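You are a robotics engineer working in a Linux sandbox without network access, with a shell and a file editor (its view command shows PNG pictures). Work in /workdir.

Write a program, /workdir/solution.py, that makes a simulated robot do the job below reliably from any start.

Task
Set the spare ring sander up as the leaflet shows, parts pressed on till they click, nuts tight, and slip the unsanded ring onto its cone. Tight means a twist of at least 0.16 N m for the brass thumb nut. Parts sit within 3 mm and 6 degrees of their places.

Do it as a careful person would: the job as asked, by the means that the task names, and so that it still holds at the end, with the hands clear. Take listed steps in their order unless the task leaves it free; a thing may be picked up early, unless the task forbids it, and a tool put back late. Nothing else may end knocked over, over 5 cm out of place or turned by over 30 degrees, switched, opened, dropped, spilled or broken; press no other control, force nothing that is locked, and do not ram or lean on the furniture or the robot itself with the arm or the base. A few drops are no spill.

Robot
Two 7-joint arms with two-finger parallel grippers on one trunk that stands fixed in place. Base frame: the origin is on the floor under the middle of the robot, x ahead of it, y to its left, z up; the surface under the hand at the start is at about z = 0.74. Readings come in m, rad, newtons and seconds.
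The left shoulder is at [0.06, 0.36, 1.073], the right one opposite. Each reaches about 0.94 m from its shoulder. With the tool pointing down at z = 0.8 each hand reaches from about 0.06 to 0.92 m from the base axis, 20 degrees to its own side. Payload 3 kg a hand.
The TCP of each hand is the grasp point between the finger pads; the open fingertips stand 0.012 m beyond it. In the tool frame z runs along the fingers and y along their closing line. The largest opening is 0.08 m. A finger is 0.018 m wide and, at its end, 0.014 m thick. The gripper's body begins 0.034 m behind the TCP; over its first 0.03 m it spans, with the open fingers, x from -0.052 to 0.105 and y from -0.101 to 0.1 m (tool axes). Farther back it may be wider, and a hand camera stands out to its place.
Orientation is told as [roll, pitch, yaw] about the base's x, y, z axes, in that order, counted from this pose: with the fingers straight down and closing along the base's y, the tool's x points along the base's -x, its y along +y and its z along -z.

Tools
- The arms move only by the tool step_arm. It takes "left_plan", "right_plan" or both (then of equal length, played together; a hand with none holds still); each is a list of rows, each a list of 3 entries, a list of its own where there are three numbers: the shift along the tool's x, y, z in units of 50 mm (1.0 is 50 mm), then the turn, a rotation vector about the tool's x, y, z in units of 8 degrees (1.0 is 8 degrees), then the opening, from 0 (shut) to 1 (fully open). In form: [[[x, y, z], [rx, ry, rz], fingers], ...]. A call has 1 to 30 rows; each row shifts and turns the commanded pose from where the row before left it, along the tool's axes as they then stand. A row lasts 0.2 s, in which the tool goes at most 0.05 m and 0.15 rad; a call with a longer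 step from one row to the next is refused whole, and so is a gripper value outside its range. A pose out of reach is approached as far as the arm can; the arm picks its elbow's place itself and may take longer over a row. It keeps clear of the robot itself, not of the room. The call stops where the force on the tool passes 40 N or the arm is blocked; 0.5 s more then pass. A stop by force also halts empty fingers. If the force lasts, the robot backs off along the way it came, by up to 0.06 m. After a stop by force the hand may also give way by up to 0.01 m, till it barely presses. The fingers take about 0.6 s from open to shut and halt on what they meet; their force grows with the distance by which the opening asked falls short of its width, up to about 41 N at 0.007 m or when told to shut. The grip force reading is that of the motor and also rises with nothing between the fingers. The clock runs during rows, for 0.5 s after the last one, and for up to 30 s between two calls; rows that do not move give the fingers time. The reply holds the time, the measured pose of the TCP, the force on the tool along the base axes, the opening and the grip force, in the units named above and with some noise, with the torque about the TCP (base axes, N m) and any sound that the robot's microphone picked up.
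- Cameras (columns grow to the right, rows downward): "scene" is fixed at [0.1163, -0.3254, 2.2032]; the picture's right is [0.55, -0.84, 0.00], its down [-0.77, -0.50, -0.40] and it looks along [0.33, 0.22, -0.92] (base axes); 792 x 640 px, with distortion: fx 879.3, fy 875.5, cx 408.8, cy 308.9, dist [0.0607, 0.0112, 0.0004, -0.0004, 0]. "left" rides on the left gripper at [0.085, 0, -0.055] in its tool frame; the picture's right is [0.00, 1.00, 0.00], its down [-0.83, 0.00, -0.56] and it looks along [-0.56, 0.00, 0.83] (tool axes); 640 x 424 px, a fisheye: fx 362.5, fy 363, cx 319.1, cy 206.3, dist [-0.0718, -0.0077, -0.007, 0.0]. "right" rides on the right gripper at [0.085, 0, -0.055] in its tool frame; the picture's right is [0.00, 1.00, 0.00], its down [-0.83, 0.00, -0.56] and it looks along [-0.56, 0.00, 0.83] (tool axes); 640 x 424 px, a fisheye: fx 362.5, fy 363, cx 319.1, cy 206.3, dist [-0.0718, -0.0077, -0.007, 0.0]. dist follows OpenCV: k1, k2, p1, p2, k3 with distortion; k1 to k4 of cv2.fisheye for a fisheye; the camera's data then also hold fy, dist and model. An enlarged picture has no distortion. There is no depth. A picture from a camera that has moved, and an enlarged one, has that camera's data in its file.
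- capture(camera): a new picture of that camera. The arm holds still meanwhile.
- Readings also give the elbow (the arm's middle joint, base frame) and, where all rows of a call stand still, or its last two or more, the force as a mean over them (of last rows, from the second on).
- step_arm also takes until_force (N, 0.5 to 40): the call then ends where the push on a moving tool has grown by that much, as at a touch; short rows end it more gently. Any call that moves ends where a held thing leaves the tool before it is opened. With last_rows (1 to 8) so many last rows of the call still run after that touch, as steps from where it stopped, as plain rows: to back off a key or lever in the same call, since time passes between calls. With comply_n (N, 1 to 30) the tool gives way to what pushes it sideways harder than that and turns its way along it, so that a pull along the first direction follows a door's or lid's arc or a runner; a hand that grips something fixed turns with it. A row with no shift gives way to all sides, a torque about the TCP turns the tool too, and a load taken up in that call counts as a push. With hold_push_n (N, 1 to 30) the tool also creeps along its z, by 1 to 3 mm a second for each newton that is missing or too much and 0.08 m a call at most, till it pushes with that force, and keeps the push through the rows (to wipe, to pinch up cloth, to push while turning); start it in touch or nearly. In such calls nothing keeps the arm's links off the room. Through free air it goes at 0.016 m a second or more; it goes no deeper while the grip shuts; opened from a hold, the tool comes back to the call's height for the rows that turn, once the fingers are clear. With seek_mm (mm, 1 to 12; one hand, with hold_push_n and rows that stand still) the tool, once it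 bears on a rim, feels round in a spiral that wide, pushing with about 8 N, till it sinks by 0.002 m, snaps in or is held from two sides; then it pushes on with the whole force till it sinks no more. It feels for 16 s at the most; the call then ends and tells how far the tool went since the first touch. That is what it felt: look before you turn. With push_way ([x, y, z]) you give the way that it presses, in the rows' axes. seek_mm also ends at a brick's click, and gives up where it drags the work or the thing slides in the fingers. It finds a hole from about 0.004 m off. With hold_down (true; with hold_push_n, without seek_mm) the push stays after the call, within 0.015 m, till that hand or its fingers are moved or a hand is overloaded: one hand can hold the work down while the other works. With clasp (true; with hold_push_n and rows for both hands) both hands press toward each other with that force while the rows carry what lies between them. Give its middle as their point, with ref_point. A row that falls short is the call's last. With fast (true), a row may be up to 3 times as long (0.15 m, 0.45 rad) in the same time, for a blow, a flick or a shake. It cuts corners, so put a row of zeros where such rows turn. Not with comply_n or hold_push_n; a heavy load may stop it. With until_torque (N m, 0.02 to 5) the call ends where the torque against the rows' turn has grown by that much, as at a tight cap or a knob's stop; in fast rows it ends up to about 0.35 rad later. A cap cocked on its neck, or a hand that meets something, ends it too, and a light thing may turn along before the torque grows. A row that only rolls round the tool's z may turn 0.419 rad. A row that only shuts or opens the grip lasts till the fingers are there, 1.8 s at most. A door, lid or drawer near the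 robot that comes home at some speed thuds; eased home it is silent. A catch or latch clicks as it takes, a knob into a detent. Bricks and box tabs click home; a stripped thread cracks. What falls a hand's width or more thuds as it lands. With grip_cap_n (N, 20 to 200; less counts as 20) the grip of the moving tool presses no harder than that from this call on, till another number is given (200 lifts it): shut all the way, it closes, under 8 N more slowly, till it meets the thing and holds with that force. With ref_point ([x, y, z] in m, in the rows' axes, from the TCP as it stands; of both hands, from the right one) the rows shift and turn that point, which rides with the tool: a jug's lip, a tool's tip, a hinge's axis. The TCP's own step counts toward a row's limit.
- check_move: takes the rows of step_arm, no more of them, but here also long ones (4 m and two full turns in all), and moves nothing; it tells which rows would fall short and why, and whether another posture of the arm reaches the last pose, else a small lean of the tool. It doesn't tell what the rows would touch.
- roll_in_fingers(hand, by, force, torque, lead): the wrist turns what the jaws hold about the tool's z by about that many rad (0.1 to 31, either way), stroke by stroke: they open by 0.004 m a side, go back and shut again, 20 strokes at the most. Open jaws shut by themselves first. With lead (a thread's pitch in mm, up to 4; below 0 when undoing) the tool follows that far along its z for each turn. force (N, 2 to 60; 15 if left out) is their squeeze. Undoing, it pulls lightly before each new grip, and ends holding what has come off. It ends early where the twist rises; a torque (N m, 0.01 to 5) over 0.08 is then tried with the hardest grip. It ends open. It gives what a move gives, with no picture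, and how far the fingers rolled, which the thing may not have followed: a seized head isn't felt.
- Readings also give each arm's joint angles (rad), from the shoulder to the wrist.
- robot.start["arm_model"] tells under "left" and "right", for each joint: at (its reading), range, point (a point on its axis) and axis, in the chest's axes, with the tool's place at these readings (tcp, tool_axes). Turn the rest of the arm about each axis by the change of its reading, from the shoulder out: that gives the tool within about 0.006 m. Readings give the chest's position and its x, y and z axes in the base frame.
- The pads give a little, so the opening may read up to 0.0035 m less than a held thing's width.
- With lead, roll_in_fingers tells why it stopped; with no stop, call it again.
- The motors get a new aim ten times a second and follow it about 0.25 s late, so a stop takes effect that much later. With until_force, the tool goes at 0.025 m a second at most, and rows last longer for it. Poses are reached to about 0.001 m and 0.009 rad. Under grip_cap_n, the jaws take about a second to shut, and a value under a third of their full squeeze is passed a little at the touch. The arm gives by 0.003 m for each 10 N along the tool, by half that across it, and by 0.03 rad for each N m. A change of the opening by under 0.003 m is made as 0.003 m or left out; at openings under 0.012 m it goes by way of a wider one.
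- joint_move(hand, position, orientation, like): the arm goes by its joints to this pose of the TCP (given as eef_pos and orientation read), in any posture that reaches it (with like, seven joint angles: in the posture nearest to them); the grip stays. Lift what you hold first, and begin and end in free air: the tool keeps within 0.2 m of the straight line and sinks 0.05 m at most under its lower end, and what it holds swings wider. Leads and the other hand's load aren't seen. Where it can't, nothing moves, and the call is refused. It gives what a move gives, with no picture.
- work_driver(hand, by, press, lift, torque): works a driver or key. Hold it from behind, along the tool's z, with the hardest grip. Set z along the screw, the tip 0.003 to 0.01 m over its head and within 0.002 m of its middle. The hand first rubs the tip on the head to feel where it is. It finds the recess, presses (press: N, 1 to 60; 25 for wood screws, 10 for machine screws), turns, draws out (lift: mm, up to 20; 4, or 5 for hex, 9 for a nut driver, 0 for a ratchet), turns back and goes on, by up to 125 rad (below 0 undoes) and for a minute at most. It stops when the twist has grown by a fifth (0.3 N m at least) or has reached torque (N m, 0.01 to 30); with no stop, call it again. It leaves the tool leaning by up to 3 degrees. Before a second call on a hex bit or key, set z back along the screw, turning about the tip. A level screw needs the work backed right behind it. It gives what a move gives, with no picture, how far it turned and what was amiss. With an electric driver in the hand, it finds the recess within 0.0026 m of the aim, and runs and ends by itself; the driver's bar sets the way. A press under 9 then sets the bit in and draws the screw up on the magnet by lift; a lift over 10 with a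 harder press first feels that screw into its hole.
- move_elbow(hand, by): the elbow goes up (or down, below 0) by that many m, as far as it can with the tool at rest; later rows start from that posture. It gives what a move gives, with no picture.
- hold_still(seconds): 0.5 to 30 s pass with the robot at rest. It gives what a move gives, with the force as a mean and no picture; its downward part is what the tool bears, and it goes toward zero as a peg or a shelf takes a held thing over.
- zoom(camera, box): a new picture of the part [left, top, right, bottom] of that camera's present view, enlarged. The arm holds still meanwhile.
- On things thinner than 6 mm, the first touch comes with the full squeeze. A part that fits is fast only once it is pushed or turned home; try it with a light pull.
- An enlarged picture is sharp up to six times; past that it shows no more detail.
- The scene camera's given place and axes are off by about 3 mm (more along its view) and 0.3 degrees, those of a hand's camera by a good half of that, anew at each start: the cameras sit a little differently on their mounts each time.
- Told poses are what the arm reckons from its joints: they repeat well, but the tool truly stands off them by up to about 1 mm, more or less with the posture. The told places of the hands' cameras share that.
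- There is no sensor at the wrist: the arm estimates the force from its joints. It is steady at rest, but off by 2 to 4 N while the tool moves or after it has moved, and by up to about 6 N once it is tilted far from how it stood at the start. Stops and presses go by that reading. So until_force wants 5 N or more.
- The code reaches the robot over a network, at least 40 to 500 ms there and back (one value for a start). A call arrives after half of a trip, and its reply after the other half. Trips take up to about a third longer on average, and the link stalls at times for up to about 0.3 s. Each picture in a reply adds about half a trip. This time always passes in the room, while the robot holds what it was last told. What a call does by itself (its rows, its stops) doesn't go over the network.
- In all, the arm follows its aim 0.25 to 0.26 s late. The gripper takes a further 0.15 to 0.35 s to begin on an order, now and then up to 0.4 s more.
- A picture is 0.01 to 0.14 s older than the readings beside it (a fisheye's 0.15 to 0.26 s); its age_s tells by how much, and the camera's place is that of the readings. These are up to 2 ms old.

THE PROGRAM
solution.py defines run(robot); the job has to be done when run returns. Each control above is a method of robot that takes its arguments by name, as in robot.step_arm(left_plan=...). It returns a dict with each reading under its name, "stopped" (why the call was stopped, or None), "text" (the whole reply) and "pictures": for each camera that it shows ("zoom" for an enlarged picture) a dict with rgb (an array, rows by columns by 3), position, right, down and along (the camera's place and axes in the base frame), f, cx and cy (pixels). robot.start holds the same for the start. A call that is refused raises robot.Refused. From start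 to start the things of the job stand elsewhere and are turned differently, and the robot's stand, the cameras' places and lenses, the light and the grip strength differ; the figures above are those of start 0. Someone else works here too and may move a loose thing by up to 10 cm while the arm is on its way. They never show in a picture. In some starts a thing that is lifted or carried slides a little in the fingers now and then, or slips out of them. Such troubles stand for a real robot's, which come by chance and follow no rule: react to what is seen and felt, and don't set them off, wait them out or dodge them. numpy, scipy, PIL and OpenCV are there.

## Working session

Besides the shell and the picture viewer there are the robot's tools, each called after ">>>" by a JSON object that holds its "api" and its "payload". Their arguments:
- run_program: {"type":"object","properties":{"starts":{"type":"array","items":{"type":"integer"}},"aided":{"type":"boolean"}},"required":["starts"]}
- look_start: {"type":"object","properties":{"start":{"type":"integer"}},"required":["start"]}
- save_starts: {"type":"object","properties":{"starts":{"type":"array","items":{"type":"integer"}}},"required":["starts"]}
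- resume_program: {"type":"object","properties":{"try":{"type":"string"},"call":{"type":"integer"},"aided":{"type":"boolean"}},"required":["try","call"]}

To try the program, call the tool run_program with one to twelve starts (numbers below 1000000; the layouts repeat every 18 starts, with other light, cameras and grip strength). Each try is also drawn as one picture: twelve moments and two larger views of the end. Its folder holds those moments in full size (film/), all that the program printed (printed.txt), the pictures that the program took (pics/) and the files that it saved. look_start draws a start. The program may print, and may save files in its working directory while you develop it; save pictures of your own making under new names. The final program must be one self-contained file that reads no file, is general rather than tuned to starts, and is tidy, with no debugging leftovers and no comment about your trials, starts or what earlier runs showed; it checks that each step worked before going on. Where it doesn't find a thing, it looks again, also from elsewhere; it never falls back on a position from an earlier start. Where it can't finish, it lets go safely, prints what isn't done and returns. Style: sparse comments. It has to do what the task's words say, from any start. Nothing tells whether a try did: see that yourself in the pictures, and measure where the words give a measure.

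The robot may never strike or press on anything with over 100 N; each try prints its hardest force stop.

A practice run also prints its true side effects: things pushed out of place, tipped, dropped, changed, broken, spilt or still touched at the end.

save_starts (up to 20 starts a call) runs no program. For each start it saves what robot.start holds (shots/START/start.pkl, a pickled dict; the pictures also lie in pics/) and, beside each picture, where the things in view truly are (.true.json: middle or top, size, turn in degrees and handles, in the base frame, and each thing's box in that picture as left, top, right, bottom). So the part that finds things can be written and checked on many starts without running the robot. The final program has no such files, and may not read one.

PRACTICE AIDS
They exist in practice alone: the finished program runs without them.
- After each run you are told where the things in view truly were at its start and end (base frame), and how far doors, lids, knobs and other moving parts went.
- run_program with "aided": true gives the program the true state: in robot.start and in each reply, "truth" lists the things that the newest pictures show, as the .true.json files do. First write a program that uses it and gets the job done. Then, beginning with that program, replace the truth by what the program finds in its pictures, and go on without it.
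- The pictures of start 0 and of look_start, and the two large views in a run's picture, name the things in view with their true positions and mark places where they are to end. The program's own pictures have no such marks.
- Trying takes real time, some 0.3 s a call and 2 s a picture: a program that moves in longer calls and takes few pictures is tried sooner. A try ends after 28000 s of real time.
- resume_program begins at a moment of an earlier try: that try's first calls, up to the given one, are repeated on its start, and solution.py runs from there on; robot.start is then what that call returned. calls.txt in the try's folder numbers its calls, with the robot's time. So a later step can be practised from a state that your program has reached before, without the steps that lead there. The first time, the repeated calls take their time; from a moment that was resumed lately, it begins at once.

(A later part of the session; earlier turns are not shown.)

```bash
cd /workdir; cat src/a_core.py src/b_models.py; cat dev/build.py
```

```text
"""Sets the spare ring sander up as its leaflet shows and slips the unsanded ring onto the cone."""
import itertools
from contextlib import suppress

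import cv2
import numpy as np
from scipy.spatial.transform import Rotation

MM = 0.001
DEG = np.pi / 180
X, Y, Z = np.eye(3)
DOWN = np.diag([-1.0, 1.0, -1.0])
RANDOM = np.random.default_rng(0)


# ---------------------------------------------------------------- poses

def turn(vector):
    return Rotation.from_rotvec(np.array(vector, float)).as_matrix()


def turn_of(matrix):
    return Rotation.from_matrix(np.array(matrix[..., :3, :3])).as_rotvec()


def pose(point=(0, 0, 0), axes=np.eye(3)):
    point, axes = np.asarray(point, float), np.asarray(axes, float)
    out = np.zeros(np.broadcast_shapes(point.shape[:-1], axes.shape[:-2]) + (4, 4))
    out[..., :3, :3], out[..., :3, 3], out[..., 3, 3] = axes, point, 1
    return out


def shifted(frame, by):
    return pose(by) @ frame


def nudge(six):
    return pose(six[:3], turn(six[3:6]))


def apply(frame, points):
    return points @ np.swapaxes(frame[..., :3, :3], -1, -2) + frame[..., None, :3, 3]


def unit(vector):
    return vector / (np.linalg.norm(vector, axis=-1, keepdims=True) + 1e-12)


def across(vector, way):
    return vector - way * (vector * way).sum(-1, keepdims=True)


def swing(start, end):
    """The shortest rotation vector that takes one direction to another."""
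    axis = np.cross(start, end)
    return unit(axis) * np.arctan2(np.linalg.norm(axis, axis=-1), (start * end).sum(-1))[..., None]


inverse = np.linalg.inv
length = np.linalg.norm


# ---------------------------------------------------------------- shapes

class Shape:
    """A profile of (radius, height) corners, anticlockwise, swept round a core rectangle; all in mm.

    With no core it is a turned part. A corner's third number rounds it or, below 0, bevels it."""

    def __init__(self, corners, core=(0, 0), at=(0, 0, 0), axes=np.eye(3), seen=True):
        profile, self.sharp = [], []
        for k, (*corner, ease) in enumerate((*corner, 0)[:3] for corner in corners):
            back, on = (unit(np.subtract(corners[j][:2], corner)) for j in (k - 1, (k + 1) % len(corners)))
            for angle in np.linspace(0, np.pi / 2, 5 if ease > 0 else 2 if ease else 1):
                profile.append(corner + abs(ease) * (back * (1 - np.sin(angle)) + on * (1 - np.cos(angle))))
                self.sharp.append(ease <= 0)
        self.profile, self.core = np.array(profile) * MM, np.array(core) * MM
        self.frame, self.seen = pose(np.array(at) * MM, axes), seen
        self.inner = self.profile[:, 0] <= -self.core.min()
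        radius, (low, high) = self.profile[:, 0].max(), np.sort(self.profile[:, 1])[[0, -1]]
        middle = apply(self.frame, np.array([[0, 0, (low + high) / 2]]))[0]
        half = np.abs(axes) @ np.r_[self.core + radius, (high - low) / 2]
        self.low, self.high = middle - half, middle + half

    def distance(self, points):
        local = (points - self.frame[:3, 3]) @ self.frame[:3, :3]
        off = np.abs(local[..., :2]) - self.core
        radius = np.hypot(*np.moveaxis(np.maximum(off, 0), -1, 0)) + np.minimum(off.max(-1), 0)
        height = local[..., 2]
        nearest, inside = np.full(height.shape, np.inf), np.zeros(height.shape, bool)
        for k, (r, h) in enumerate(self.profile):
            if self.inner[k] and self.inner[k - 1]:
                continue
            dr, dh = self.profile[k - 1] - (r, h)
            a, b = radius - r, height - h
            along = np.clip((a * dr + b * dh) / (dr * dr + dh * dh), 0, 1)
            nearest = np.minimum(nearest, (a - along * dr) ** 2 + (b - along * dh) ** 2)
            if dh:
                inside ^= ((b >= 0) != (b >= dh)) & (a < b * dr / dh)
        return np.where(inside, -1, 1) * np.sqrt(nearest)

    def outline(self, radius, step):
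        """Points of the core's rim and their outward normals, about `step` apart at that radius."""
        bases, normals = [], []
        corners = self.core * [(1, 1), (-1, 1), (-1, -1), (1, -1)]
        for k in range(4):
            count = int(np.ceil(max(radius, 0) * np.pi / 2 / step))
            angle = (k + (np.arange(count) + 0.5) / max(count, 1)) * np.pi / 2
            side = corners[(k + 1) % 4] - corners[k]
            share = (np.arange(n := int(np.ceil(length(side) / step))) + 0.5) / max(n, 1)
            angle = np.r_[angle, np.full(n, (k + 1) * np.pi / 2)]
            bases.append(corners[k] + np.r_[np.zeros(count), share][:, None] * side)
            normals.append(np.c_[np.cos(angle), np.sin(angle)])
        return np.vstack(bases), np.vstack(normals)

    def skin(self, step):
        points = []
        for k in range(len(self.profile)):
            if not (self.inner[k] and self.inner[k - 1]):
                count = int(np.ceil(length(self.profile[k] - self.profile[k - 1]) / step))
                for radius, height in np.linspace(self.profile[k], self.profile[k - 1], count, endpoint=False):
                    if radius >= 0 and radius + self.core.max() > 0:
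                        bases, normals = self.outline(radius, step)
                        points.append(np.c_[bases + radius * normals, np.full(len(bases), height)])
        return apply(self.frame, np.vstack(points))

    def edges(self, eye, step):
        """Points and tangents of the creases, and of the contours seen from `eye`."""
        eye = (eye - self.frame[:3, 3]) @ self.frame[:3, :3]

        def facing(k, bases, normals):
            (r0, h0), (r1, h1) = self.profile[k - 1], self.profile[k % len(self.profile)]
            return (h1 - h0) * ((normals * (bases - eye[:2])).sum(1) + r0) - (r1 - r0) * (h0 - eye[2])

        found = []
        fine_bases, fine_normals = self.outline(0.02, 0.0012)
        for k in np.flatnonzero(~self.inner):
            (r0, h0), (r1, h1) = self.profile[k - 1], self.profile[k]
            bases, normals = self.outline(r1, step)
            keep = self.sharp[k] | (facing(k, bases, normals) * facing(k + 1, bases, normals) < 0)
            level = np.ones(keep.sum())
            found.append((np.c_[(bases + r1 * normals)[keep], h1 * level],
                          np.c_[normals[keep, ::-1] * (-1, 1), 0 * level]))
            if not self.inner[k - 1]:
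                side = facing(k, fine_bases, fine_normals)
                for i in np.flatnonzero(side * np.roll(side, 1) < 0):
                    share = side[i] / (side[i] - side[i - 1])
                    normal = unit(fine_normals[i] + share * (fine_normals[i - 1] - fine_normals[i]))
                    found.append(line(np.r_[fine_bases[i] + r0 * normal, h0],
                                      np.r_[fine_bases[i] + r1 * normal, h1], step))
        points, tangents = (np.vstack(each) for each in zip(*found))
        return apply(self.frame, points), tangents @ self.frame[:3, :3].T


class Lines:
    """Edges, as chains of points in mm, of something whose body is not modelled."""
    seen, low, high = True, np.full(3, np.inf), np.full(3, -np.inf)

    def __init__(self, *chains):
        self.chains = [np.array(chain, float) * MM for chain in chains]

    def skin(self, step):
        return np.zeros((0, 3))

    def edges(self, eye, step):
        found = [line(*ends, step) for chain in self.chains for ends in zip(chain, chain[1:])]
        return tuple(np.vstack(each) for each in zip(*found))


def line(start, end, step):
    count = max(1, round(length(end - start) / step))
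    share = (np.arange(count)[:, None] + 0.5) / count
    return start + share * (end - start), np.tile(unit(end - start), (count, 1))


def block(one, other, corner=0.0, top=0.0, bottom=0.0, **more):
    x, y, z = np.abs(np.subtract(one, other)) / 2
    return Shape([(-x - y, -z), (corner, -z, bottom), (corner, z, top), (-x - y, z)],
                 (x - corner, y - corner), np.add(one, other) / 2, **more)


def tube(radius, bore, width, bevel=0.6, bore_bevel=0.8):
    half = width / 2
    return Shape([(bore, -half, -bore_bevel), (radius, -half, -bevel), (radius, half, -bevel), (bore, half, -bore_bevel)])


def circle(middle, radius):
    return [np.add(middle, (radius * np.cos(angle), radius * np.sin(angle), 0)) for angle in np.arange(21) * 18 * DEG]


def patch(place, level, radius):
    return np.vstack([circle((*place[:2], level), radius * share)[::3] for share in (0.2, 0.6, 1)])


def skin(shapes, step):
    return np.vstack([shape.skin(step) for shape in shapes])


def distance(shapes, frame, points, within=0.03):
    """Distance of points from shapes that stand at `frame`; beyond `within` it is not worked out."""
    local = (points.reshape(-1, 3) - frame[:3, 3]) @ frame[:3, :3]
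    out = np.full(len(local), within)
    low, high = local.min(0, initial=np.inf) - within, local.max(0, initial=-np.inf) + within
    for shape in shapes:
        if (shape.low < high).all() and (shape.high > low).all():
            near = ((local > shape.low - within) & (local < shape.high + within)).all(1)
            if near.any():
                out[near] = np.minimum(out[near], shape.distance(local[near]))
    return out.reshape(points.shape[:-1])


# ---------------------------------------------------------------- the things

BOTH = (-1, 1)
ALONG_Y = turn(-X * np.pi / 2)
AXIS = dict(at=(0, 0, 88), axes=ALONG_Y)

# The motor's frame lies on the bench under its middle; the long shaft points along +y.
STUDS = [Shape([(0, 162), (2.95, 162), (2.95, 217, -0.8), (0, 217)], at=(0, 36.5 * s, 0)) for s in BOTH]
TOP = [block((-25, -57, 140), (25, 57, 162), 1, 1),
       Shape([(0, 162), (3, 162), (3, 168.4, 0.8), (0, 168.4, 0.8)], (13.5, 20.3)),
       *(block((-3, 7.5 * s, 161), (3, 12.6 * s, 162.2)) for s in BOTH), *STUDS]
HUBS = Shape([(0, -94.7), (26.4, -94.7, 1.5), (26.4, 94.7, 1.5), (0, 94.7)], **AXIS)
SHAFT = [HUBS, Shape([(0, 94.7), (11, 94.7), (11, 111), (5.96, 111), (5.96, 183, -2), (0, 183)], **AXIS)]
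STUB = [HUBS, Shape([(0, -121), (8, -121, -1.25), (8, -94.7), (0, -94.7)], **AXIS)]
BRACKETS = [block((64 * s, 73 * t - 195, 0), corner, 0.5, 0.5) for s in BOTH for t in BOTH
            for corner in ((58 * s, 52 * t - 195, 8), (39.5 * s, 79 * t - 195, 8))]
CASING = [Shape([(0, -88), (27, -88), (46, -81), (58, -70), (65, -55), (65, 55), (58, 70), (46, 81), (27, 88), (0, 88)],
                seen=False, **AXIS),
          *(Shape([(0, -69), (9, -69), (9, 69), (0, 69)], at=(51 * s, 0, 88 + 51 * t), axes=ALONG_Y, seen=False)
            for s in BOTH for t in BOTH),
          block((-55, -50, 0), (55, 50, 40), seen=False), block((-68.5, -26, 70), (-60, 26, 106), seen=False),
          block((-63.6, -58.2, 0), (63.6, 58.2, 8.4), 2, 2), block((55, -27, 62), (91.4, 27, 116), 3, 3)]
MOTOR = [*CASING, *TOP, *SHAFT, STUB[1], *BRACKETS]
RACK = [block((-212.5, -412, 0), (-137.5, 350, 8)),
        *(block((-175 - x, y - half, 8), (-175 + x, y + half, 14)) for x, y, half in (
            (22, 305, 14.5), (18, 245, 9.5), (21, 180, 11.5), (18, 120, 9.5), (16, 55, 11.5), (14.5, -27, 13),
            (12, -119, 4), (16.5, -192, 6), (12, -260, 4), (17, -325, 9), (14, -380, 10.5)))]
# The wall, and the end of the bench where another job stands.
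KEEP_OFF = [block((290, -900, 0), (400, 1200, 900)), block((-400, 555, 0), (-80, 1200, 25)),
            block((-80, 555, 0), (90, 1200, 140)), block((80, 535, 0), (290, 1200, 275))]

# A leaflet's frame lies in the middle of its front foot.
LEAFLET = [block((54, -225, -40), (107, 225, 277), axes=turn(Y * 27 * DEG)), block((50, -225, 0), (300, 225, 90))]
LEAFLET_RIM = [Lines([(135, -210, 265), (0, -210, 0), (0, 210, 0), (135, 210, 265)])]

HAND = [block((22, -13, -80), (110, 13, -45)), block((-22, -101, -64), (22, 101, -34)),
        block((-32, -101, -107), (32, 101, -64)), block((-52, -16, -77), (-22, 16, -41)),
        block((-25, -88, -147), (25, 88, -110)), Shape([(0, -160), (44, -160), (44, -107), (0, -107)])]
PAD = [block((-9, 0, -5), (9, 14.5, 12))]
FINGER = [*PAD, block((-10.5, 10, -34), (10.5, 26, -20)),
          block((-10.5, 5.6, -22), (10.5, 19.6, -5), axes=turn(X * 31 * DEG))]


def finger_frames(gap):
    return [pose(Y * gap / 2), pose(-Y * gap / 2, turn(Z * np.pi))]


def pad_lines(gap):
    chains = [[(8.78, 2, 10.4), (8.78, 13.8, 10.4)], [(8.78, 2, -4.83), (8.78, 9, -4.83)],
              [(8.78, 9.47, 9.9), (8.78, 9.47, -4.3)], [(8.78, 14.35, 9.7), (8.78, 14.35, -4.1)],
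              [(-8.78, 2, -4.83), (-8.78, 6.5, -4.83)]]
    return [Lines(*((chain + Y * gap / MM / 2) * (1, s, 1) for chain in chains for s in BOTH))]


PALM = [*itertools.product((-12, -4, 4, 12), range(-92, 93, 8), [-34]), *((x, 0, -45) for x in range(32, 105, 8))]
HAND_SKIN = np.r_[skin(HAND[:2], 11 * MM), np.array(PALM) * MM, skin(HAND[2:], 16 * MM)]
HAND_SKIN = HAND_SKIN[distance(HAND, np.eye(4), HAND_SKIN + Z * 0.5 * MM) > -0.1 * MM]
PAD_SKIN, FINGER_SKIN = skin(PAD, 4 * MM), skin(FINGER[1:], 8 * MM)
FINGER_ROOM = np.r_[np.full(len(PAD_SKIN), 1.0 * MM), np.full(len(FINGER_SKIN), 2 * MM)]
HAND_ROOM = np.r_[FINGER_ROOM, FINGER_ROOM, np.full(len(HAND_SKIN), 4 * MM)]
SPARE = 10 * MM
PAD_FACE = np.array([(x, 0, z) for x in np.linspace(-8, 8, 9) for z in np.linspace(-4, 10, 8)]) * MM
PAD_CORNERS = np.array([(9 * s * MM, 14 * t * MM, 12 * MM, 1) for s in BOTH for t in BOTH])
HAND_CORNERS = np.array([(x, y, shape.high[2], 1) for shape in HAND[:4]
                         for x in (shape.low[0], shape.high[0]) for y in (shape.low[1], shape.high[1])])


def hand_points(gap):
    return np.vstack([*(apply(frame, np.r_[PAD_SKIN, FINGER_SKIN]) for frame in finger_frames(gap)), HAND_SKIN])


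# Colours against the bench's wood: log brightness, log red/green, log blue/green; then their spreads.
BLACK = (-0.15, -0.22, 0.18), (0.45, 0.08, 0.1)
GREY = (0.5, -0.19, 0.12), (0.3, 0.06, 0.07)
STEEL = (0.7, -0.18, 0.12), (0.6, 0.09, 0.1)
WHITE = (0.88, -0.18, 0.1), (0.35, 0.07, 0.08)
RED = (-0.08, 0.33, 0.11), (0.5, 0.12, 0.12)
TAN = (0.7, -0.1, -0.07), (0.3, 0.06, 0.08)
BRASS = (0.1, 0.0, -0.7), (0.9, 0.25, 0.3)
BLUE = (0.35, -0.38, 0.21), (0.4, 0.07, 0.08)
GREEN = (0.45, -0.28, 0.12), (0.45, 0.045, 0.06)

SPINS = [Z * angle * DEG for angle in range(0, 360, 15)]
HALF_TURNS = [Z * 0, Z * np.pi]
FLAT, ON_EDGE, ON_SIDE, UPSET = Z * 0, Y * np.pi / 2, X * np.pi / 2, X * np.pi


class Kind:
    """A sort of part. `holds` are (middle, closing axis, width) in mm, `twins` the turns that leave it alike,
    `rests` the turns in which it can lie, the handiest first; turned by `reverse` it fits as well; set down
    tilted by any of `rocks` degrees, it still comes to rest."""

    def __init__(self, name, shapes, colour, holds, twins=SPINS, rests=(ON_EDGE, FLAT), reverse=None, squeeze=200,
                 rocks=()):
        self.name, self.shapes, self.colour, self.reverse, self.squeeze = name, shapes, colour, reverse, squeeze
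        self.rocks = [0, *(s * rock for rock in rocks for s in BOTH)]
        self.points = skin(shapes, 6 * MM)
        self.twins = pose(axes=turn(twins))
        self.round = twins is SPINS
        self.rests, self.size = turn(rests), length(self.points, axis=1).max()
        tilts = (78, 90, 96, 106, 117) if self.size > 0.05 else range(0, 181 if reverse is None else 91, 15)
        self.postures = [turn(Z * yaw) @ axes for axes in (turn(np.outer(tilts, Y) * DEG) if self.round else self.rests)
                         for yaw in np.arange(0, 1, 1 / (1 + int((20 + 400 * self.size) * length(axes[:2, 2]))) if self.round else 1 / 36) * 2 * np.pi]
        found = []
        for middle, closing, width in holds:
            level = np.c_[np.cross(closing, np.roll(closing, 1)), closing, np.roll(closing, 1)]
            axes = turn(np.arange(0, 360, 5)[:, None] * DEG * closing) @ level
            grips = np.vstack([pose((middle - axes @ (side, 0, depth)) * MM, axes)
                               for side in (0, 4, -4, 7, -7) for depth in (2.5, 6, 8.5, 10)])
            gaps = distance(shapes, np.eye(4), apply(grips, PAD_FACE + Y * width / 2 * MM), 2 * MM)
            touch = np.clip(1 - gaps / (1.5 * MM), 0, 1).mean(1)
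            found.append((grips, np.full(len(grips), width * MM), touch))
        grips, widths, touch = (np.concatenate(each) for each in zip(*found))
        for width in set(widths):
            touch[widths == width] /= touch[widths == width].max()
        firm = touch > 0.35
        self.grips, self.widths, self.costs = grips[firm], widths[firm], 3 * (1 - touch[firm]) ** 2

    def standing(self, axes, place):
        return pose(place - Z * (self.points @ axes[2]).min(), axes)

    def lying(self, frame, level):
        """The frame in which it comes to rest on the bench from this one."""
        ups = np.vstack([self.twins[:, :3, :3] @ rest[2] for rest in self.rests]) @ frame[:3, :3].T
        if self.round:
            ups = np.array([rest[2, 2] * frame[:3, 2] + length(rest[2, :2]) * unit(across(Z, frame[:3, 2]))
                            for rest in self.rests])
        return self.standing(turn(swing(ups[ups[:, 2].argmax()], Z)) @ frame[:3, :3], np.r_[frame[:2, 3], level])

    def set_down(self, rest, place):
        """The frames in which it may be let go to lie in that rest, and their costs."""
        twins = turn(HALF_TURNS if self.round else [FLAT])
        options = [(self.standing(turn(Z * yaw * DEG) @ rest @ turn(Y * rock * DEG) @ twin, place), 0.035 * abs(rock))
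                   for rock in self.rocks for twin in twins for yaw in range(0, 360, 30)]
        return (np.array(each) for each in zip(*options))


def disc(name, colour, radius, bore, width, *bevels):
    holds = [((0, 0, 0), Y, 2 * radius), *(((radius - 6, 0, 0), Z * s, width) for s in BOTH)]
    kind = Kind(name, [tube(radius, bore, width, *bevels)], colour, holds, reverse=UPSET, rocks=[7])
    kind.costs += 2 * (kind.widths < kind.widths.max())
    return kind


CAPACITOR = Kind('capacitor', [block((-13, -20, -16), (13, 20, 16), 1.5, 1.5, 1.5)], BLACK,
                 [(middle, closing * s, width) for s in BOTH for middle, closing, width in (
                     ((0, 0, 0), X, 26), ((0, 0, 7), X, 26), ((0, 0, 0), Z, 32), ((-5, 0, 0), Z, 32), ((0, 0, 0), Y, 40),
                     *(((6.5 * t, 0, 13 * u), Y, 40) for t in BOTH for u in BOTH),
                     *(((0, 14 * t, 13), X, 26) for t in BOTH))],
                 [FLAT], (FLAT, ON_EDGE, -ON_EDGE, ON_SIDE, -ON_SIDE, UPSET), reverse=Z * np.pi,
                 rocks=[10])
COVER = Kind('capacitor cover',
             [Shape([(9.8, -21), (12.3, -21), (12.3, 21, 7), (-60, 21), (-60, 18.5), (9.8, 18.5, 4.5)], (11.1, 41.7)),
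              Lines(*(circle((0, 36.5 * s, 21), 3.7) for s in BOTH))], GREY,
             [((0, 0, height), X * s, 46.8) for s in BOTH for height in (6, -8)] + [((0, 0, 0), Z * s, 42) for s in BOTH],
             HALF_TURNS, (FLAT, ON_EDGE, -ON_EDGE, UPSET))
NUT = Kind('thumb nut', [Shape([(3.3, -8), (5.3, -8), (5.3, -1.3), (12, -1.3), (12, 8, -0.62), (3.3, 8, -0.85)])],
           BRASS, [((0, 0, 3), Y, 24), ((0, 0, 0), Y, 24)], rests=(FLAT, ON_EDGE / 2, ON_EDGE, UPSET), rocks=(7, 15))
FLANGE = disc('flange', STEEL, 16.95, 6.34, 10.05)
DRUM = disc('emery drum', (RED, TAN), 26.9, 6.34, 20)
FELT = disc('felt wheel', WHITE, 23.94, 6.34, 14)
COLLAR = disc('locking collar', BLACK, 12.95, 6.22, 14)
PAN = Kind('dust pan',
           [Shape([(-120, -18), (11, -18, 5), (11, 18, 0.8), (8.2, 18, 0.8), (8.2, -15.5, 3), (-120, -15.5)], (44, 59))],
           BLUE, [(middle, closing * s, 2.8) for s in BOTH for t in BOTH
                  for middle, closing in (((53.6 * t, 0, 8), X), ((0, 68.6 * t, 8), Y))], HALF_TURNS, [FLAT])
TAPER = Kind('steel taper',
             [Shape([(8, -67.5, -0.5), (11.6, -67.5, -0.5), (11.6, -37.5, 2), (1.55, 67.5), (0, 67.5),
                     (0, -43), (8, -43)])], STEEL, [((0, 0, height), Y, 23) for height in (-50, -44)], rests=[Y * 95 * DEG])
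CONE = Kind('sandpaper cone',
            [Shape([(11.36, -55), (13, -55), (11.9, -42.4), (13.9, -42.4), (13.9, -37), (11.4, -37), (3.06, 55), (0, 55),
                    (0, 52), (1.6, 52)])], RED, [((0, 0, -42), Y, 27)], rests=[Y * 96.5 * DEG], squeeze=20)
CLAMP = disc('clamp ring', BRASS, 14.32, 11.53, 9, 0.6, 0.47)
RING = disc('unsanded ring', STEEL, 11.17, 9.66, 12.05, 0.33, 0.35)


class Seat:
    """Where a part goes, in the motor's frame and in mm: it enters along -`way` over the last `depth`, and a click
    fit stops `detent` short till it is pressed. `site` is what it is aimed at, `pocket` its place in the rack,
    `fork` the opening that bears on its back, `aside` the side from which it has to come."""

    def __init__(self, kind, middle, way, depth, site, pocket=None, detent=0, fork=None, aside=(0, 0, 0)):
        self.kind, self.way, self.depth, self.site, self.detent = kind, way, depth * MM, site, detent * MM
        self.frame = pose(np.array(middle) * MM, turn(swing(Z, way)))
        self.pocket = pocket and pose(np.array((-175, *pocket)) * MM, self.frame[:3, :3])
        self.fork, self.aside = fork, np.array(aside) * MM


SEATS = [Seat(CAPACITOR, (0, 0, 178), Z, 6.3, TOP, detent=5, fork=0),
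         Seat(COVER, (0, 0, 183), Z, 54.5, TOP),
         Seat(NUT, (0, 36.5, 218), Z, 7, STUDS),
         Seat(NUT, (0, -36.5, 218), Z, 7, STUDS),
         Seat(FLANGE, (0, 116, 88), Y, 72, SHAFT, (245, 24.8), fork=16),
         Seat(DRUM, (0, 131, 88), Y, 62, SHAFT, (305, 34.6), fork=16),
         Seat(FELT, (0, 148, 88), Y, 42, SHAFT, (180, 31.7), fork=16),
         Seat(FLANGE, (0, 160, 88), Y, 28, SHAFT, (120, 24.8), fork=16),
         Seat(COLLAR, (0, 174, 88), Y, 16, SHAFT, (55, 21), detent=1.5, fork=14),
         Seat(PAN, (0, -195, 18), Z, 8.3, BRACKETS, aside=(0, -16, 0)),
         Seat(TAPER, (0, -166, 88), -Y, 22.3, STUB, (-77.5, 19.6), detent=2, fork=0),
         Seat(CONE, (0, -189, 88), -Y, 99.5, STUB, (-230, 21), detent=1.5, fork=0),
         Seat(CLAMP, (0, -156.5, 88), -Y, 92, STUB, (-325, 22), detent=2, fork=24),
         Seat(RING, (0, -176.5, 88), -Y, 73.5, STUB, (-380, 19), fork=20)]
"""build.py [final] [NAME=value ...] -> solution.py"""
import glob, sys, re
s=''.join(open(f).read() for f in sorted(glob.glob('/workdir/src/?_*.py')))
if 'final' in sys.argv:
    out=[]; lines=s.split('\n')
    for k,l in enumerate(lines):
        if l.endswith('#DEV'): continue
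        if k and lines[k-1].endswith(':  #DEV') and lines[k-1].lstrip().startswith('if not KEEP_ON'): l=l[4:]
        out.append(l)
    s='\n'.join(out).rstrip('\n')+'\n'
else:
    s+=''.join(a+'\n' for a in sys.argv[1:] if '=' in a)
compile(s,'solution.py','exec'); open('/workdir/solution.py','w').write(s); print(len(s.split('\n')),'lines')
```

```bash
cd /workdir; cat src/c_vision.py
```

```text
# ---------------------------------------------------------------- pictures

CAMERA = pose((0.085, 0, -0.055), np.c_[Y, (-0.8267, 0, -0.5627), (-0.5627, 0, 0.8267)])
BLUR = 0.15


class Picture:
    def __init__(self, data):
        self.rgb = np.asarray(data['rgb'], np.float32)
        self.told = pose(data['position'], Rotation.from_matrix(
            np.c_[data['right'], data['down'], data['along']]).as_matrix())
        self.focal = np.array([data['f'], data.get('fy', data['f'])])
        self.centre = np.array([data['cx'], data['cy']])
        self.fisheye = data['dist'] if data.get('model') == 'fisheye' else None
        self.frame = self.told
        self.hiders = []

    def project(self, points):
        """Pixels of points given in the camera's axes."""
        flat, depth = points[..., :2], points[..., 2:]
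        if self.fisheye is None:
            return flat / np.maximum(depth, 1e-4) * self.focal + self.centre
        angle = np.arctan2(length(flat, axis=-1, keepdims=True), depth)
        angle = np.minimum(angle, 1.2)
        bent = angle * (1 + sum(k * angle ** (2 * i + 2) for i, k in enumerate(self.fisheye)))
        return unit(flat) * bent * self.focal + self.centre

    def pixels(self, points):
        return self.project(apply(inverse(self.frame), points))

    def holds(self, pixels, margin=3):
        return ((pixels > margin) & (pixels < np.array(self.rgb.shape[1::-1]) - 1 - margin)).all(-1)

    def colours(self, pixels, image=None):
        pixels = pixels.astype(np.float32)
        return cv2.remap(self.rgb if image is None else image, pixels[..., 0], pixels[..., 1],
                         cv2.INTER_LINEAR, borderMode=cv2.BORDER_REPLICATE)

    def likeness(self, colours):
        """How much each pixel looks like a colour, or like one of several, from 0 to 1."""
        light = np.log(cv2.GaussianBlur(self.rgb, (0, 0), 0.8) + 6)
        tints = np.dstack([light.mean(2), light[..., 0] - light[..., 1], light[..., 2] - light[..., 1]])
        warmth = tints[..., 1] - tints[..., 2]
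        low, high = np.percentile(warmth, (65, 95))
        wood = np.median(tints[(warmth >= low) & (warmth <= high)], axis=0)
        misses = [(((tints - wood - tint) / spread) ** 2).sum(2) for tint, spread in np.reshape(colours, (-1, 2, 3))]
        return (1 / (1 + np.min(misses, 0) ** 2 / 4)).astype(np.float32)

    def uncovered(self, solids):
        """1 at the pixels that none of the solids covers."""
        free = np.ones(self.rgb.shape[:2], np.float32)
        for shapes, frame in [*solids, *self.hiders]:
            points = apply(inverse(self.frame) @ frame, skin(shapes, 5 * MM))
            pixels = self.project(points)
            shown = self.holds(pixels, -60) & (points[:, 2] > 0.01)
            for pixel, span in zip(pixels[shown], length(points[shown], axis=1)):
                cv2.circle(free, pixel.astype(int).tolist(), int(1 + 4 * MM * self.focal[0] / span), 0, -1)
        return free


def edge_maps(picture, solids, scale):
    """For eight directions, how plainly an edge runs that way near each pixel of the shrunk picture."""
    def shrunk(image):
        return cv2.resize(image, None, fx=scale, fy=scale, interpolation=cv2.INTER_AREA)

    small = shrunk(np.sqrt(picture.rgb + 8) * 16)
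    down, right = np.gradient(cv2.GaussianBlur(small - 0.5 * small.mean(2, keepdims=True), (0, 0), 0.7), axis=(0, 1))
    slopes = np.array([length(down * np.cos(angle) - right * np.sin(angle), axis=2) for angle in np.arange(8) * np.pi / 8])
    slopes = np.maximum(slopes - np.roll(slopes, 4, 0), 0) * (slopes / (slopes.max(0) + 1e-6)) ** 4
    maps = np.array([cv2.GaussianBlur(cv2.dilate(each / (each + 3), np.ones((3, 3))), (0, 0), 1) for each in slopes])
    free = shrunk(picture.uncovered(solids))
    return (maps - maps.mean(0)) * free + 0.1 * (1 - free)


def guesses(pictures, kind, place, solids):
    """Rough frames of a part within 3 cm of a place on the bench, best first; its edges are tried in every turn."""
    cell = kind.size / 25 + 0.3 * MM
    xs = np.arange(-0.03, 0.03, cell)
    offsets = np.stack(np.meshgrid(xs, xs, np.arange(0, 0.022, 2 * cell)), -1).reshape(-1, 3)
    frames = [kind.standing(axes, place) for axes in kind.postures]
    scores = np.zeros((len(frames), len(offsets)), np.float32) - 3 * offsets[:, 2]
    for picture in pictures:
        middle, eye = frames[0][None, :3, 3], picture.frame[:3, 3]
        scale = min(1, length(middle - eye) / picture.focal[0] / cell * 1.5)
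        shifts = np.round((picture.pixels(middle + offsets) - picture.pixels(middle)) * scale).astype(int)
        pad, maps = np.abs(shifts).max(), edge_maps(picture, solids, scale)
        size = np.array(maps.shape[:0:-1])
        maps = np.pad(maps, ((0, 0), (2 * pad, 2 * pad), (2 * pad, 2 * pad)))
        for score, frame in zip(scores, frames):
            points, tangents = shown_edges(kind.shapes, (inverse(frame) @ picture.frame)[:3, 3], kind.size / 6)
            pixels = picture.pixels(apply(frame, points))
            along = picture.pixels(apply(frame, points + 1e-4 * tangents)) - pixels
            ways = np.round(np.arctan2(along[:, 1], along[:, 0]) * 8 / np.pi).astype(int) % 8
            corners = np.clip(pixels * scale, -pad, size + pad - 1).astype(int) + pad
            met = sum(maps[way, v:v + 2 * pad + 1, u:u + 2 * pad + 1] for way, (u, v) in zip(ways, corners))
            score += met[shifts[:, 1] + pad, shifts[:, 0] + pad] / (len(points) + 25)
    found = []
    for k in np.argsort(-scores.max(1)):
        frame = shifted(frames[k], offsets[scores[k].argmax()])
        points = apply(frame, kind.points)
        lying_so = sum(other[2, :3] @ frame[2, :3] > 0.99 for other in found)
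        if len(found) < 8 and lying_so < max(2, 6 // len(kind.rests)) and all(
                distance(kind.shapes, other, points).max() > 2 * cell for other in found):
            found.append(frame)
    return found


def spot(views, half, low, high, yaws, cell=3 * MM):
    """Patches of that half size on the level plane between two corners: (score, place, yaw), best first.
    `views` are (picture, likeness, uncovered)."""
    rim = 12 * MM
    pad = int(length(half + rim) / cell) + 1
    xs, ys = (np.arange(-pad, (high[k] - low[k]) / cell + pad) * cell + low[k] for k in (0, 1))
    grid = np.stack(np.broadcast_arrays(xs[:, None], ys, low[2]), -1)
    met, seen = np.zeros((2, *grid.shape[:2]), np.float32)
    for picture, likeness, free in views:
        pixels = picture.pixels(grid)
        steep = unit(picture.frame[:3, 3] - grid)[..., 2]
        weight = picture.holds(pixels) * picture.colours(pixels, free) * steep ** 4
        met, seen = met + weight * picture.colours(pixels, likeness), seen + weight
    share = (met / (seen + 0.02)).astype(np.float32)
    around = np.stack(np.meshgrid(*[np.arange(-pad, pad + 1) * cell] * 2, indexing='ij'), -1)
    scores = []
    for yaw in yaws:
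        beyond = (np.abs(around @ turn(Z * yaw)[:2, :2]) - half).max(-1)
        inside, outside = beyond < 0, (beyond > cell) & (beyond < rim + cell)
        scores.append(cv2.filter2D(share, -1, inside / inside.sum() - outside / outside.sum())[pad:-pad, pad:-pad])
    best = np.max(scores, axis=0)
    size = 2 * int(max(half) / cell) + 5
    peaks = np.argwhere((best >= cv2.dilate(best, np.ones((size, size)))) & (best > 0.12))
    found = [(best[i, j], grid[i + pad, j + pad], yaws[np.argmax([score[i, j] for score in scores])]) for i, j in peaks]
    return sorted(found, key=lambda each: -each[0])


def label_upright(picture, frame):
    """The capacitor's frame, turned so that its print stands upright on the -x face; None if no print shows."""
    label = np.zeros((50, 68), np.float32)
    for words, rows in (('8 uF', np.s_[3:23]), ('450 V', np.s_[32:47])):
        drawn = cv2.putText(np.zeros((80, 300), np.uint8), words, (5, 70), cv2.FONT_HERSHEY_SIMPLEX, 2, 255, 5)
        left, top, width, height = cv2.boundingRect(drawn)
        label[rows, 4:64] = cv2.resize(drawn[top:top + height, left:left + width], label[rows, 4:64].shape[::-1],
                                       interpolation=cv2.INTER_AREA)
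    face = np.stack(np.broadcast_arrays(-13, np.arange(17, -17, -0.4), np.arange(18, -12, -0.4)[:, None]), -1) * MM

    def strokes(image):
        return cv2.GaussianBlur(image, (0, 0), 1.2) - cv2.GaussianBlur(image, (0, 0), 5)

    def match(frame):
        if unit(picture.frame[:3, 3] - frame[:3, 3] + 13 * MM * frame[:3, 0]) @ frame[:3, 0] > -0.12:
            return 0
        image = picture.colours(picture.pixels(apply(frame, face))).mean(2)
        return cv2.matchTemplate(strokes(image), strokes(label), cv2.TM_CCOEFF_NORMED).max()

    options = [frame @ pose(axes=turn(axis * np.pi)) for axis in (0 * X, X, Y, Z)]
    scores = [match(option) for option in options]
    log('label', scores); STATE['label'] = scores  #DEV
    return options[np.argmax(scores)] if max(scores) > 0.35 else None


def in_view(points, eye, solids, margin):
    """Which points no solid hides from `eye`, or comes within `margin` of hiding."""
    ways, spans = unit(eye - points), length(eye - points, axis=1)
    gone, clear = np.full(len(points), 0.6 * MM), np.ones(len(points), bool)
    while (going := np.flatnonzero(clear & (gone < np.minimum(spans, 0.25)))).size:
        ahead = points[going] + ways[going] * gone[going, None]
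        room = np.full(len(going), 0.03)
        for shapes, frame in solids:
            room = np.minimum(room, distance(shapes, frame, ahead))
        clear[going] = room > np.minimum(margin, 0.1 * gone[going] - 0.2 * MM)
        gone[going] += np.maximum(room + 0.5 * MM, np.minimum(0.4 * gone[going], 2 * MM))
    return clear


def shown_edges(shapes, eye, step):
    points, tangents = (np.vstack(each) for each in zip(*(shape.edges(eye, step) for shape in shapes if shape.seen)))
    keep = in_view(points, eye, [(shapes, np.eye(4))], -0.15 * MM)
    return points[keep], tangents[keep]


class Sight:
    """A solid in a picture; `place` gives its frame and the camera's from the unknowns of a fit."""

    def __init__(self, picture, shapes, place, hiders=(), step=1.5 * MM):
        self.picture, self.shapes, self.place, self.step = picture, shapes, place, step
        self.hiders = [*hiders, *picture.hiders]

    def edges(self, frame, camera):
        points, tangents = shown_edges(self.shapes, (inverse(frame) @ camera)[:3, 3], self.step)
        keep = self.picture.holds(self.picture.project(apply(inverse(camera) @ frame, points)))
        keep[keep] = in_view(apply(frame, points[keep]), camera[:3, 3], self.hiders, 0.001)
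        return points[keep], tangents[keep]

    def measure(self, unknowns, spread):
        """For each edge point: its motion per unknown, and the offsets (m) and strengths of edges near it."""
        def pixels(points, values):
            frame, camera = self.place(values)
            return self.picture.project(apply(inverse(camera) @ frame, points))

        frame, camera = self.place(unknowns)
        points, tangents = self.edges(frame, camera)
        if not len(points):
            return np.zeros((0, len(unknowns))), np.zeros((0, 6)), np.zeros((0, 6)), np.zeros(0)
        at = pixels(points, unknowns)
        along = unit(pixels(points + 1e-4 * tangents, unknowns) - at)
        normal = along[:, ::-1] * (1, -1)
        pixel = length(apply(frame, points) - camera[:3, 3], axis=1) / self.picture.focal[0]
        motion = np.zeros((len(points), len(unknowns)))
        for k in np.flatnonzero(spread):
            moved = pixels(points, unknowns + 1e-5 * (np.arange(len(unknowns)) == k)) - at
            motion[:, k] = (moved * normal).sum(1) * pixel / 1e-5
        reach = int(np.clip(2.5 * np.median(length(motion * spread, axis=1) / pixel), 12, 200))
        steps = np.arange(-reach, reach + 1)
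        strips = sum(self.picture.colours((at + side * along)[:, None] + steps[:, None] * normal[:, None])
                     for side in (-3, -1.5, 0, 1.5, 3)) / 5
        strips = cv2.GaussianBlur(np.sqrt(strips + 8) * 16, (7, 1), 1.0)
        change = (strips[:, 2:] - strips[:, :-2]) / 2
        grey = change.mean(2)
        slope = np.sqrt(grey ** 2 + 3 * ((change - grey[..., None]) ** 2).sum(2))
        before, here, after = slope[:, :-2], slope[:, 1:-1], slope[:, 2:]
        peaks = np.where((here > before) & (here >= after), here ** 2 / (here ** 2 + 4), 0)
        offsets = steps[2:-2] + 0.5 * (after - before) / np.maximum(2 * here - before - after, 1e-6)
        best = np.argsort(-peaks * (1 - 0.3 * np.abs(steps[2:-2]) / reach), axis=1)[:, :6]
        offsets, peaks = (np.take_along_axis(each, best, 1) for each in (offsets, peaks))
        return motion, np.clip(offsets, -reach, reach) * pixel[:, None], peaks, pixel


def fit(sights, sigma, rounds=3):
    """The unknowns that lay the solids' edges on those of the pictures, and the share of edges met."""
    sigma = np.array(sigma, float)
    stiffness = np.maximum(sigma, 1e-9) ** -2.0
    unknowns, spread = np.zeros(len(sigma)), sigma
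    for stage in range(rounds + 1):
        motion, offsets, strengths, pixel = (
            np.concatenate(each) for each in zip(*(sight.measure(unknowns, spread) for sight in sights)))
        if len(motion) < 12:
            return unknowns, 0.0
        wander, fine = np.median(length(motion * spread, axis=1)), np.maximum(0.12 * MM, 1.2 * pixel)

        def best(steps, slack, count, every=1):
            miss = ((steps @ motion[::every].T)[..., None] - offsets[::every]) / slack[::every, None]
            met = (strengths[::every] / (1 + miss.astype(np.float32) ** 2)).max(2).mean(1)
            return steps[np.argsort(0.004 * (unknowns + steps) ** 2 @ stiffness - met)[:count]]

        steps = np.zeros((1, len(sigma)))
        if stage < rounds:
            trials = RANDOM.normal(size=(1200, len(sigma))) * spread
            steps = np.r_[steps, best(trials, np.maximum(0.2 * wander, pixel), 20, len(motion) // 200 + 1)]
        for loose in np.geomspace(max(1, 0.3 * wander / np.median(fine)), 1, 7):
            miss = offsets - (steps @ motion.T)[..., None]
            trust = strengths / (1 + (miss / (loose * fine[:, None])) ** 2) ** 2
            pick = trust.argmax(2)[..., None]
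            miss, trust = (np.take_along_axis(each, pick, 2)[..., 0] for each in (miss, trust))
            weight = trust / (loose * fine) ** 2 * min(1, 40 * len(sights) / len(motion))
            steps += np.linalg.solve(motion.T * weight[:, None] @ motion + np.diag(stiffness),
                                     ((weight * miss) @ motion - (unknowns + steps) * stiffness)[..., None])[..., 0]
        step = best(steps, 1.5 * fine, 1)[0]
        unknowns, spread = unknowns + step, spread * 0.4
    miss = (offsets - (motion @ step)[:, None]) / np.maximum(0.35 * MM, 1.5 * pixel)[:, None]
    return unknowns, float((strengths * (np.abs(miss) < 1)).max(1).mean())


def locate(pictures, shapes, frame, sigma, about=None, hiders=(), step=1.5 * MM):
    """Fits a solid near `frame`; sigma gives its freedom in mm and degrees along and round the axes of `about`.

    Its size is left a little free, as edges never lie quite where they seem to."""
    about = pose(frame[:3, 3]) if about is None else about
    rest = inverse(about) @ frame
    points = skin(shapes, 0.02)
    middle, half = (points.mean(0), np.ptp(points, axis=0) / 2) if len(points) else (0 * Z, np.ones(3))

    def place(values):
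        swell = values[6:] / half
        return about @ nudge(values) @ rest @ pose(-middle * swell, np.diag(1 + swell))

    def sight(picture):
        return Sight(picture, shapes, lambda values: (place(values), picture.frame), hiders, step)

    values, share = fit([sight(picture) for picture in pictures], np.r_[sigma, [BLUR] * 3] * np.repeat([MM, DEG, MM], 3))
    audit(pictures, shapes, about @ nudge(values) @ rest, values, share, sigma)  #DEV
    return about @ nudge(values) @ rest, share


def recognise(pictures, kind, place, solids):
    """The share of edges seen and the frame of the best match for a part near a place on the bench."""
    loose = kind.size / MM / 12

    def shown(frame):
        points = apply(frame, kind.points[::len(kind.points) // 40 + 1])
        seen = [each.holds(each.pixels(points)) & in_view(points, each.frame[:3, 3], solids + each.hiders, 0) for each in pictures]
        return min(1, np.mean(seen) / 0.6)

    def tried(guess):
        frame, share = locate(pictures, kind.shapes, guess, [1 + loose] * 3 + [5] * 3, hiders=solids)
        return share * shown(frame), frame

    share, frame = max(map(tried, guesses(pictures, kind, place, solids)), key=lambda each: each[0])
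    level, lift = kind.lying(frame, place[2]), apply(frame, kind.points)[:, 2].min() - place[2]
    if apart(frame, level)[1] < 8 * DEG and lift < 4 * MM:
        level, level_share = locate(pictures, kind.shapes, level, (loose, loose, 0.6, 0, 0, 2), hiders=solids)
        frame = level if level_share > 0.7 * share else frame
    singly = [locate([each], kind.shapes, frame, [0.7] * 3 + [1] * 3, hiders=solids)[1] for each in pictures]
    return np.mean(singly) * shown(frame), shifted(frame, Z * max(0, place[2] - MM - apply(frame, kind.points)[:, 2].min()))
```

```bash
cd /workdir; cat src/d_arm.py
```

```text
# ---------------------------------------------------------------- arms

UPPER_ARM, FOREARM, FOREARM_SLANT = 0.3266, 0.3928, 12.1 * DEG
# Balls that cover the forearm: share of the way from wrist to elbow, offset toward the other arm, radius.
FOREARM_BALLS = np.array([*((share, 0, 0.068) for share in (0, 0.2, 0.4, 0.6)),
                          (0, 0.08, 0.057), (0.15, 0.085, 0.045), (0.3, 0.08, 0.045)])
FULL_GAP = 0.08
SHOULDER = np.array([0.06, 0.36, 1.073])
PLAIN_POSTURE = [0, 0.4, 0, 1.5, 0, 1.3, 0]


class Trouble(Exception):
    """A step has not worked."""


class NoWay(Trouble):
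    """The hand cannot be brought to a place."""


def posture(side, hands):
    """Wrist and elbow with the elbow up, and the least room (rad, or 2 cm of reach) left to a limit of the arm."""
    way, shoulder = hands[..., :3, 2], SHOULDER * (1, side, 1)
    wrist = flange = hands[..., :3, 3] - 0.207 * way
    for _ in range(5):
        span = length(wrist - shoulder, axis=-1, keepdims=True)
        ahead = (wrist - shoulder) / span
        up = unit(across(Z, ahead))
        bend = np.arccos(np.clip((span ** 2 + FOREARM ** 2 - UPPER_ARM ** 2) / (2 * span * FOREARM), -1, 1))
        fore = ahead * np.cos(bend + FOREARM_SLANT) - up * np.sin(bend + FOREARM_SLANT)
        out = unit(across(fore, way))
        before, wrist = wrist, flange - 0.088 * out
    elbow = wrist - FOREARM * (ahead * np.cos(bend) - up * np.sin(bend))
    twist = np.arccos(np.clip((unit(np.cross(way, fore)) * np.cross(ahead, up)).sum(-1), -1, 1))
    pitch = np.arccos(np.clip((fore * way).sum(-1), -1, 1))
    back = -hands[..., :3, 0]
    roll = side * np.arctan2((np.cross(back, out) * way).sum(-1), (back * out).sum(-1))
    roll = (roll + 0.785 + np.pi) % (2 * np.pi) - np.pi
    stretch = (UPPER_ARM + FOREARM - length(wrist - shoulder, axis=-1)) / 0.02
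    folded = 2.5 * (pitch - 0.17) - length(wrist - before, axis=-1) / 0.03
    return wrist, elbow, np.min([stretch, 2.0 - twist, folded, 3.0 - pitch, 2.8 - np.abs(roll)], axis=0)


def leaning(yaw, tilt):
    return turn(Z * yaw) @ DOWN @ turn(Y * tilt)


def glide(start, end, long_way=False, stride=0.04):
    """Poses from one to the other on a straight line, the lean and the yaw changing evenly."""
    leans = [swing(-Z, frame[:3, 2]) for frame in (start, end)]
    yaws = [turn_of(turn(-lean) @ frame[:3, :3] @ DOWN)[2] for lean, frame in zip(leans, (start, end))]
    spin = (yaws[1] - yaws[0] + np.pi) % (2 * np.pi) - np.pi
    spin -= long_way * np.sign(spin) * 2 * np.pi
    shift = end[:3, 3] - start[:3, 3]
    count = int(max(length(shift) / stride, np.hypot(spin, length(leans[1] - leans[0])) / 0.12)) + 1
    share = np.arange(1, count + 1)[:, None] / count
    axes = turn(leans[0] + share * (leans[1] - leans[0])) @ turn(Z * (yaws[0] + share * spin)) @ DOWN
    return pose(start[:3, 3] + share * shift, axes)


def apart(one, other):
    """Distance and angle between two frames."""
    return length(one[:3, 3] - other[:3, 3]), length(turn_of(one[:3, :3].T @ other[:3, :3]))


def alike(frames, frame):
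    """Which frames are turned much as that one."""
    return (frames[:, :3, :3] * frame[:3, :3]).sum((1, 2)) > 2.8


class Arm:
    def __init__(self, robot, name):
        self.robot, self.name, self.side = robot, name, 1 if name == 'left' else -1
        self.shoulder, self.lens = SHOULDER * (1, self.side, 1), Picture(robot.start['pictures'][name])
        self.eye, self.gap, self.clicks, self.pops = CAMERA, FULL_GAP, 0, 0
        self.load, self.grip, self.width = None, None, 0
        self.read(robot.start)
        self.aim = self.pose

    def listen(self, reply):
        sounds = ' '.join(line for line in reply['text'].splitlines() if 'heard' in line)
        self.clicks += sounds.count('snap')
        self.pops += sounds.count('pop')

    def read(self, reply):
        axes = Rotation.from_euler('xyz', reply[self.name + '_orientation']).as_matrix() @ DOWN
        self.pose = pose(reply[self.name + '_eef_pos'], axes)
        self.opening, self.force = reply[self.name + '_opening'], np.array(reply[self.name + '_ft_force'])
        yaw, pitch = reply[self.name + '_joint angles'][:2]
        self.wound = abs(yaw) > 1.6 and pitch < 0  # the shoulder is turned back to front
        self.listen(reply)
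        trace(self, reply)  #DEV
        if self.load and (self.opening < 0.4 * self.width or 'left the tool' in (reply['stopped'] or '')):
            self.load.hint, self.load, self.aim = (self.pose @ inverse(self.grip))[:3, 3], None, self.pose
            raise Trouble('it slipped out of the fingers')
        return reply['stopped']

    def follow(self, poses, pace=0.048, rest=0, **options):
        """Moves through the poses at `pace` a row; gives the reason if it was stopped.

        Rows count from the commanded pose, `aim`, and are taken to 0.1 mm."""
        rows, aims = [], [self.aim]
        for there in [*poses, *[None] * rest]:
            there = aims[-1] if there is None else there
            shift, angle = apart(aims[-1], there)
            for left in range(int(max(shift / pace, angle / 0.147)) + 1, 0, -1):
                step = inverse(aims[-1]) @ there
                step = np.r_[np.round(step[:3, 3] / left, 4), np.round(turn_of(step) / left, 3)]
                rows.append([(step[:3] / 0.05).tolist(), (step[3:] / (8 * DEG)).tolist(), self.gap / FULL_GAP])
                aims.append(aims[-1] @ nudge(step))
        for first in range(0, len(rows), 30):
            reply = self.robot.step_arm(**{self.name + '_plan': rows[first:first + 30]}, **options)
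            stopped = self.read(reply)
            if not stopped and 'out of reach' in reply['text'] and apart(self.pose, aims[:first + 31][-1])[0] > 8 * MM:
                self.aim = self.pose
                raise NoWay(f'the {self.name} arm fell short')
            if stopped:
                self.aim = self.pose
                return stopped
        self.aim = aims[-1]
        if not options and apart(aims[0], self.aim)[0] > 0.02:
            off = inverse(self.aim) @ self.pose
            astray = length(off[:3, 3]) > 1.6 * MM or length(turn_of(off)) > 1.2 * DEG
            log('off', (self.pose - self.aim)[:3, 3] / MM, length(turn_of(off)) / DEG, to='log.txt' if astray else 'calls.log')  #DEV
            self.aim = self.aim @ nudge(np.r_[off[:3, 3], turn_of(off)] * (1 if astray else 0.3))
        return None

    def move(self, poses, pace=0.048, **options):
        stopped = self.follow(poses, pace, **options)
        if stopped:
            raise Trouble(f'the {self.name} arm was stopped: {stopped}')

    def straighten(self):
        """Goes by the joints to a place high over the bench, in the plain posture."""
        with suppress(self.robot.Refused):
            self.read(self.robot.joint_move(hand=self.name, position=[0.68, 0.42 * self.side, 1.14],
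                                            orientation=[0, 0, 0], like=PLAIN_POSTURE))
            self.aim = self.pose

    def set_gap(self, gap, **options):
        self.gap = min(gap, FULL_GAP)
        self.follow([], rest=1, **options)

    def approach(self, goal, force, pace=1.5 * MM):
        """Goes toward `goal`, giving way sideways, until it is resisted with `force` or something clicks;
        gives the distance left."""
        way, clicks, left = unit((goal - self.aim)[:3, 3]), self.clicks, np.inf
        for _ in range(6):
            stopped = self.follow([goal], pace, rest=2, until_force=force)
            before, left = left, (goal - self.pose)[:3, 3] @ way
            log('approach left', left / MM, 'side', ((self.pose - goal)[:3, 3] + way * left) / MM, 'of', force, 'F', self.force, bool(stopped))  #DEV
            if stopped and 'as much as was asked' in stopped:
                self.aim = shifted(goal, -way * left)
            if not stopped or self.clicks > clicks or before - left < MM:
                break
            goal = pose(self.pose[:3, 3] + way * left, goal[:3, :3])
        return left

    def push(self, way, force, travel, aside=0 * Z):
        """Pushes along `way`, harder by steps up to `force`, until something clicks or gives by `travel`.

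        The arm yields least toward its shoulder, so the aim is steered to keep the push straight; the tool is
        led onto the line that runs `aside` from where it begins."""
        clicks, idle, start = self.clicks, self.force, self.pose[:3, 3]
        out = unit(start - self.shoulder)
        give = (0.55 * np.eye(3) - 0.33 * np.outer(out, out)) * MM
        for wanted in (*range(7, force - 1, 4), force, force, force):
            step = give @ (wanted * way + self.force - idle) * 0.85 + across(start + aside - self.pose[:3, 3], way) * 0.6
            stopped = self.follow([shifted(self.aim, step)], 1.2 * MM, rest=3)
            log('push', wanted, 'F', self.force - idle, 'went', (self.pose[:3, 3] - start) / MM, 'aim', (self.aim - self.pose)[:3, 3] / MM)  #DEV
            if stopped or self.clicks > clicks or (self.pose[:3, 3] - start) @ way > travel:
                break
        self.follow([pose(self.pose[:3, 3], self.aim[:3, :3])], 4 * MM, rest=2)

    def feel(self, way):
        """Feels round for the opening while pushing along `way`."""
        self.follow([], rest=3, hold_push_n=10, seek_mm=3, push_way=(way @ self.pose[:3, :3]).tolist())
        self.aim = self.pose

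    def solids(self, hand, gap):
        """What hides things from the hand's own camera, the load last."""
        solids = [(HAND[1:2], hand), *((FINGER, hand @ frame) for frame in finger_frames(gap))]
        return solids + [(self.load.kind.shapes, hand @ inverse(self.grip))] if self.load else solids

    def picture(self, reply, key):
        picture = Picture(reply['pictures'][key])
        picture.hand = picture.told @ inverse(CAMERA)
        picture.frame = picture.hand @ self.eye
        picture.hiders = self.solids(picture.hand, self.opening)
        self.listen(reply)
        trace_picture(self, reply, picture)  #DEV
        return picture

    def capture(self):
        return self.picture(self.robot.capture(camera=self.name), self.name)

    def zoom(self, points, margin=6 * MM):
        """An enlarged picture of these points."""
        points = apply(inverse(self.pose @ self.eye), points)
        size = np.array(self.lens.rgb.shape[1::-1])
        pixels = np.clip(self.lens.project(points), 0, size)
        low, high = pixels.min(0), pixels.max(0)
        half = np.clip((high - low).max() / 2 + margin * self.lens.focal[0] / length(points.mean(0)), 40, 205)
        middle = np.clip((low + high) / 2, half, size - half).astype(int)
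        box = np.r_[middle - int(half), middle + int(half)].tolist()
        return self.picture(self.robot.zoom(camera=self.name, box=box), 'zoom')

    def calibrate(self):
        """Finds how the camera sits on the hand, from the edges of the finger pads."""
        sights = []
        for gap in (0.024, FULL_GAP):
            self.set_gap(gap)
            self.follow([], rest=1)
            lines = pad_lines(self.opening)
            points = apply(self.pose, np.vstack(lines[0].chains))
            for group in (points,) if gap < FULL_GAP else np.split(points.reshape(-1, 2, 2, 3), 2, axis=1):
                picture = self.zoom(group.reshape(-1, 3))
                picture.hiders = []
                sights.append(Sight(picture, lines, lambda six: (np.eye(4), CAMERA @ nudge(six)), step=0.7 * MM))
        six, share = max((fit(sights, [1.8 * MM, 1.8 * MM, 3 * MM] + [0.2 * DEG] * 3) for _ in range(4)),
                         key=lambda each: each[1])
        log('eye', self.name, np.round(six * 1000, 1), round(share, 2))  #DEV
        if share > 0.7:
            self.eye = CAMERA @ nudge(six)
```

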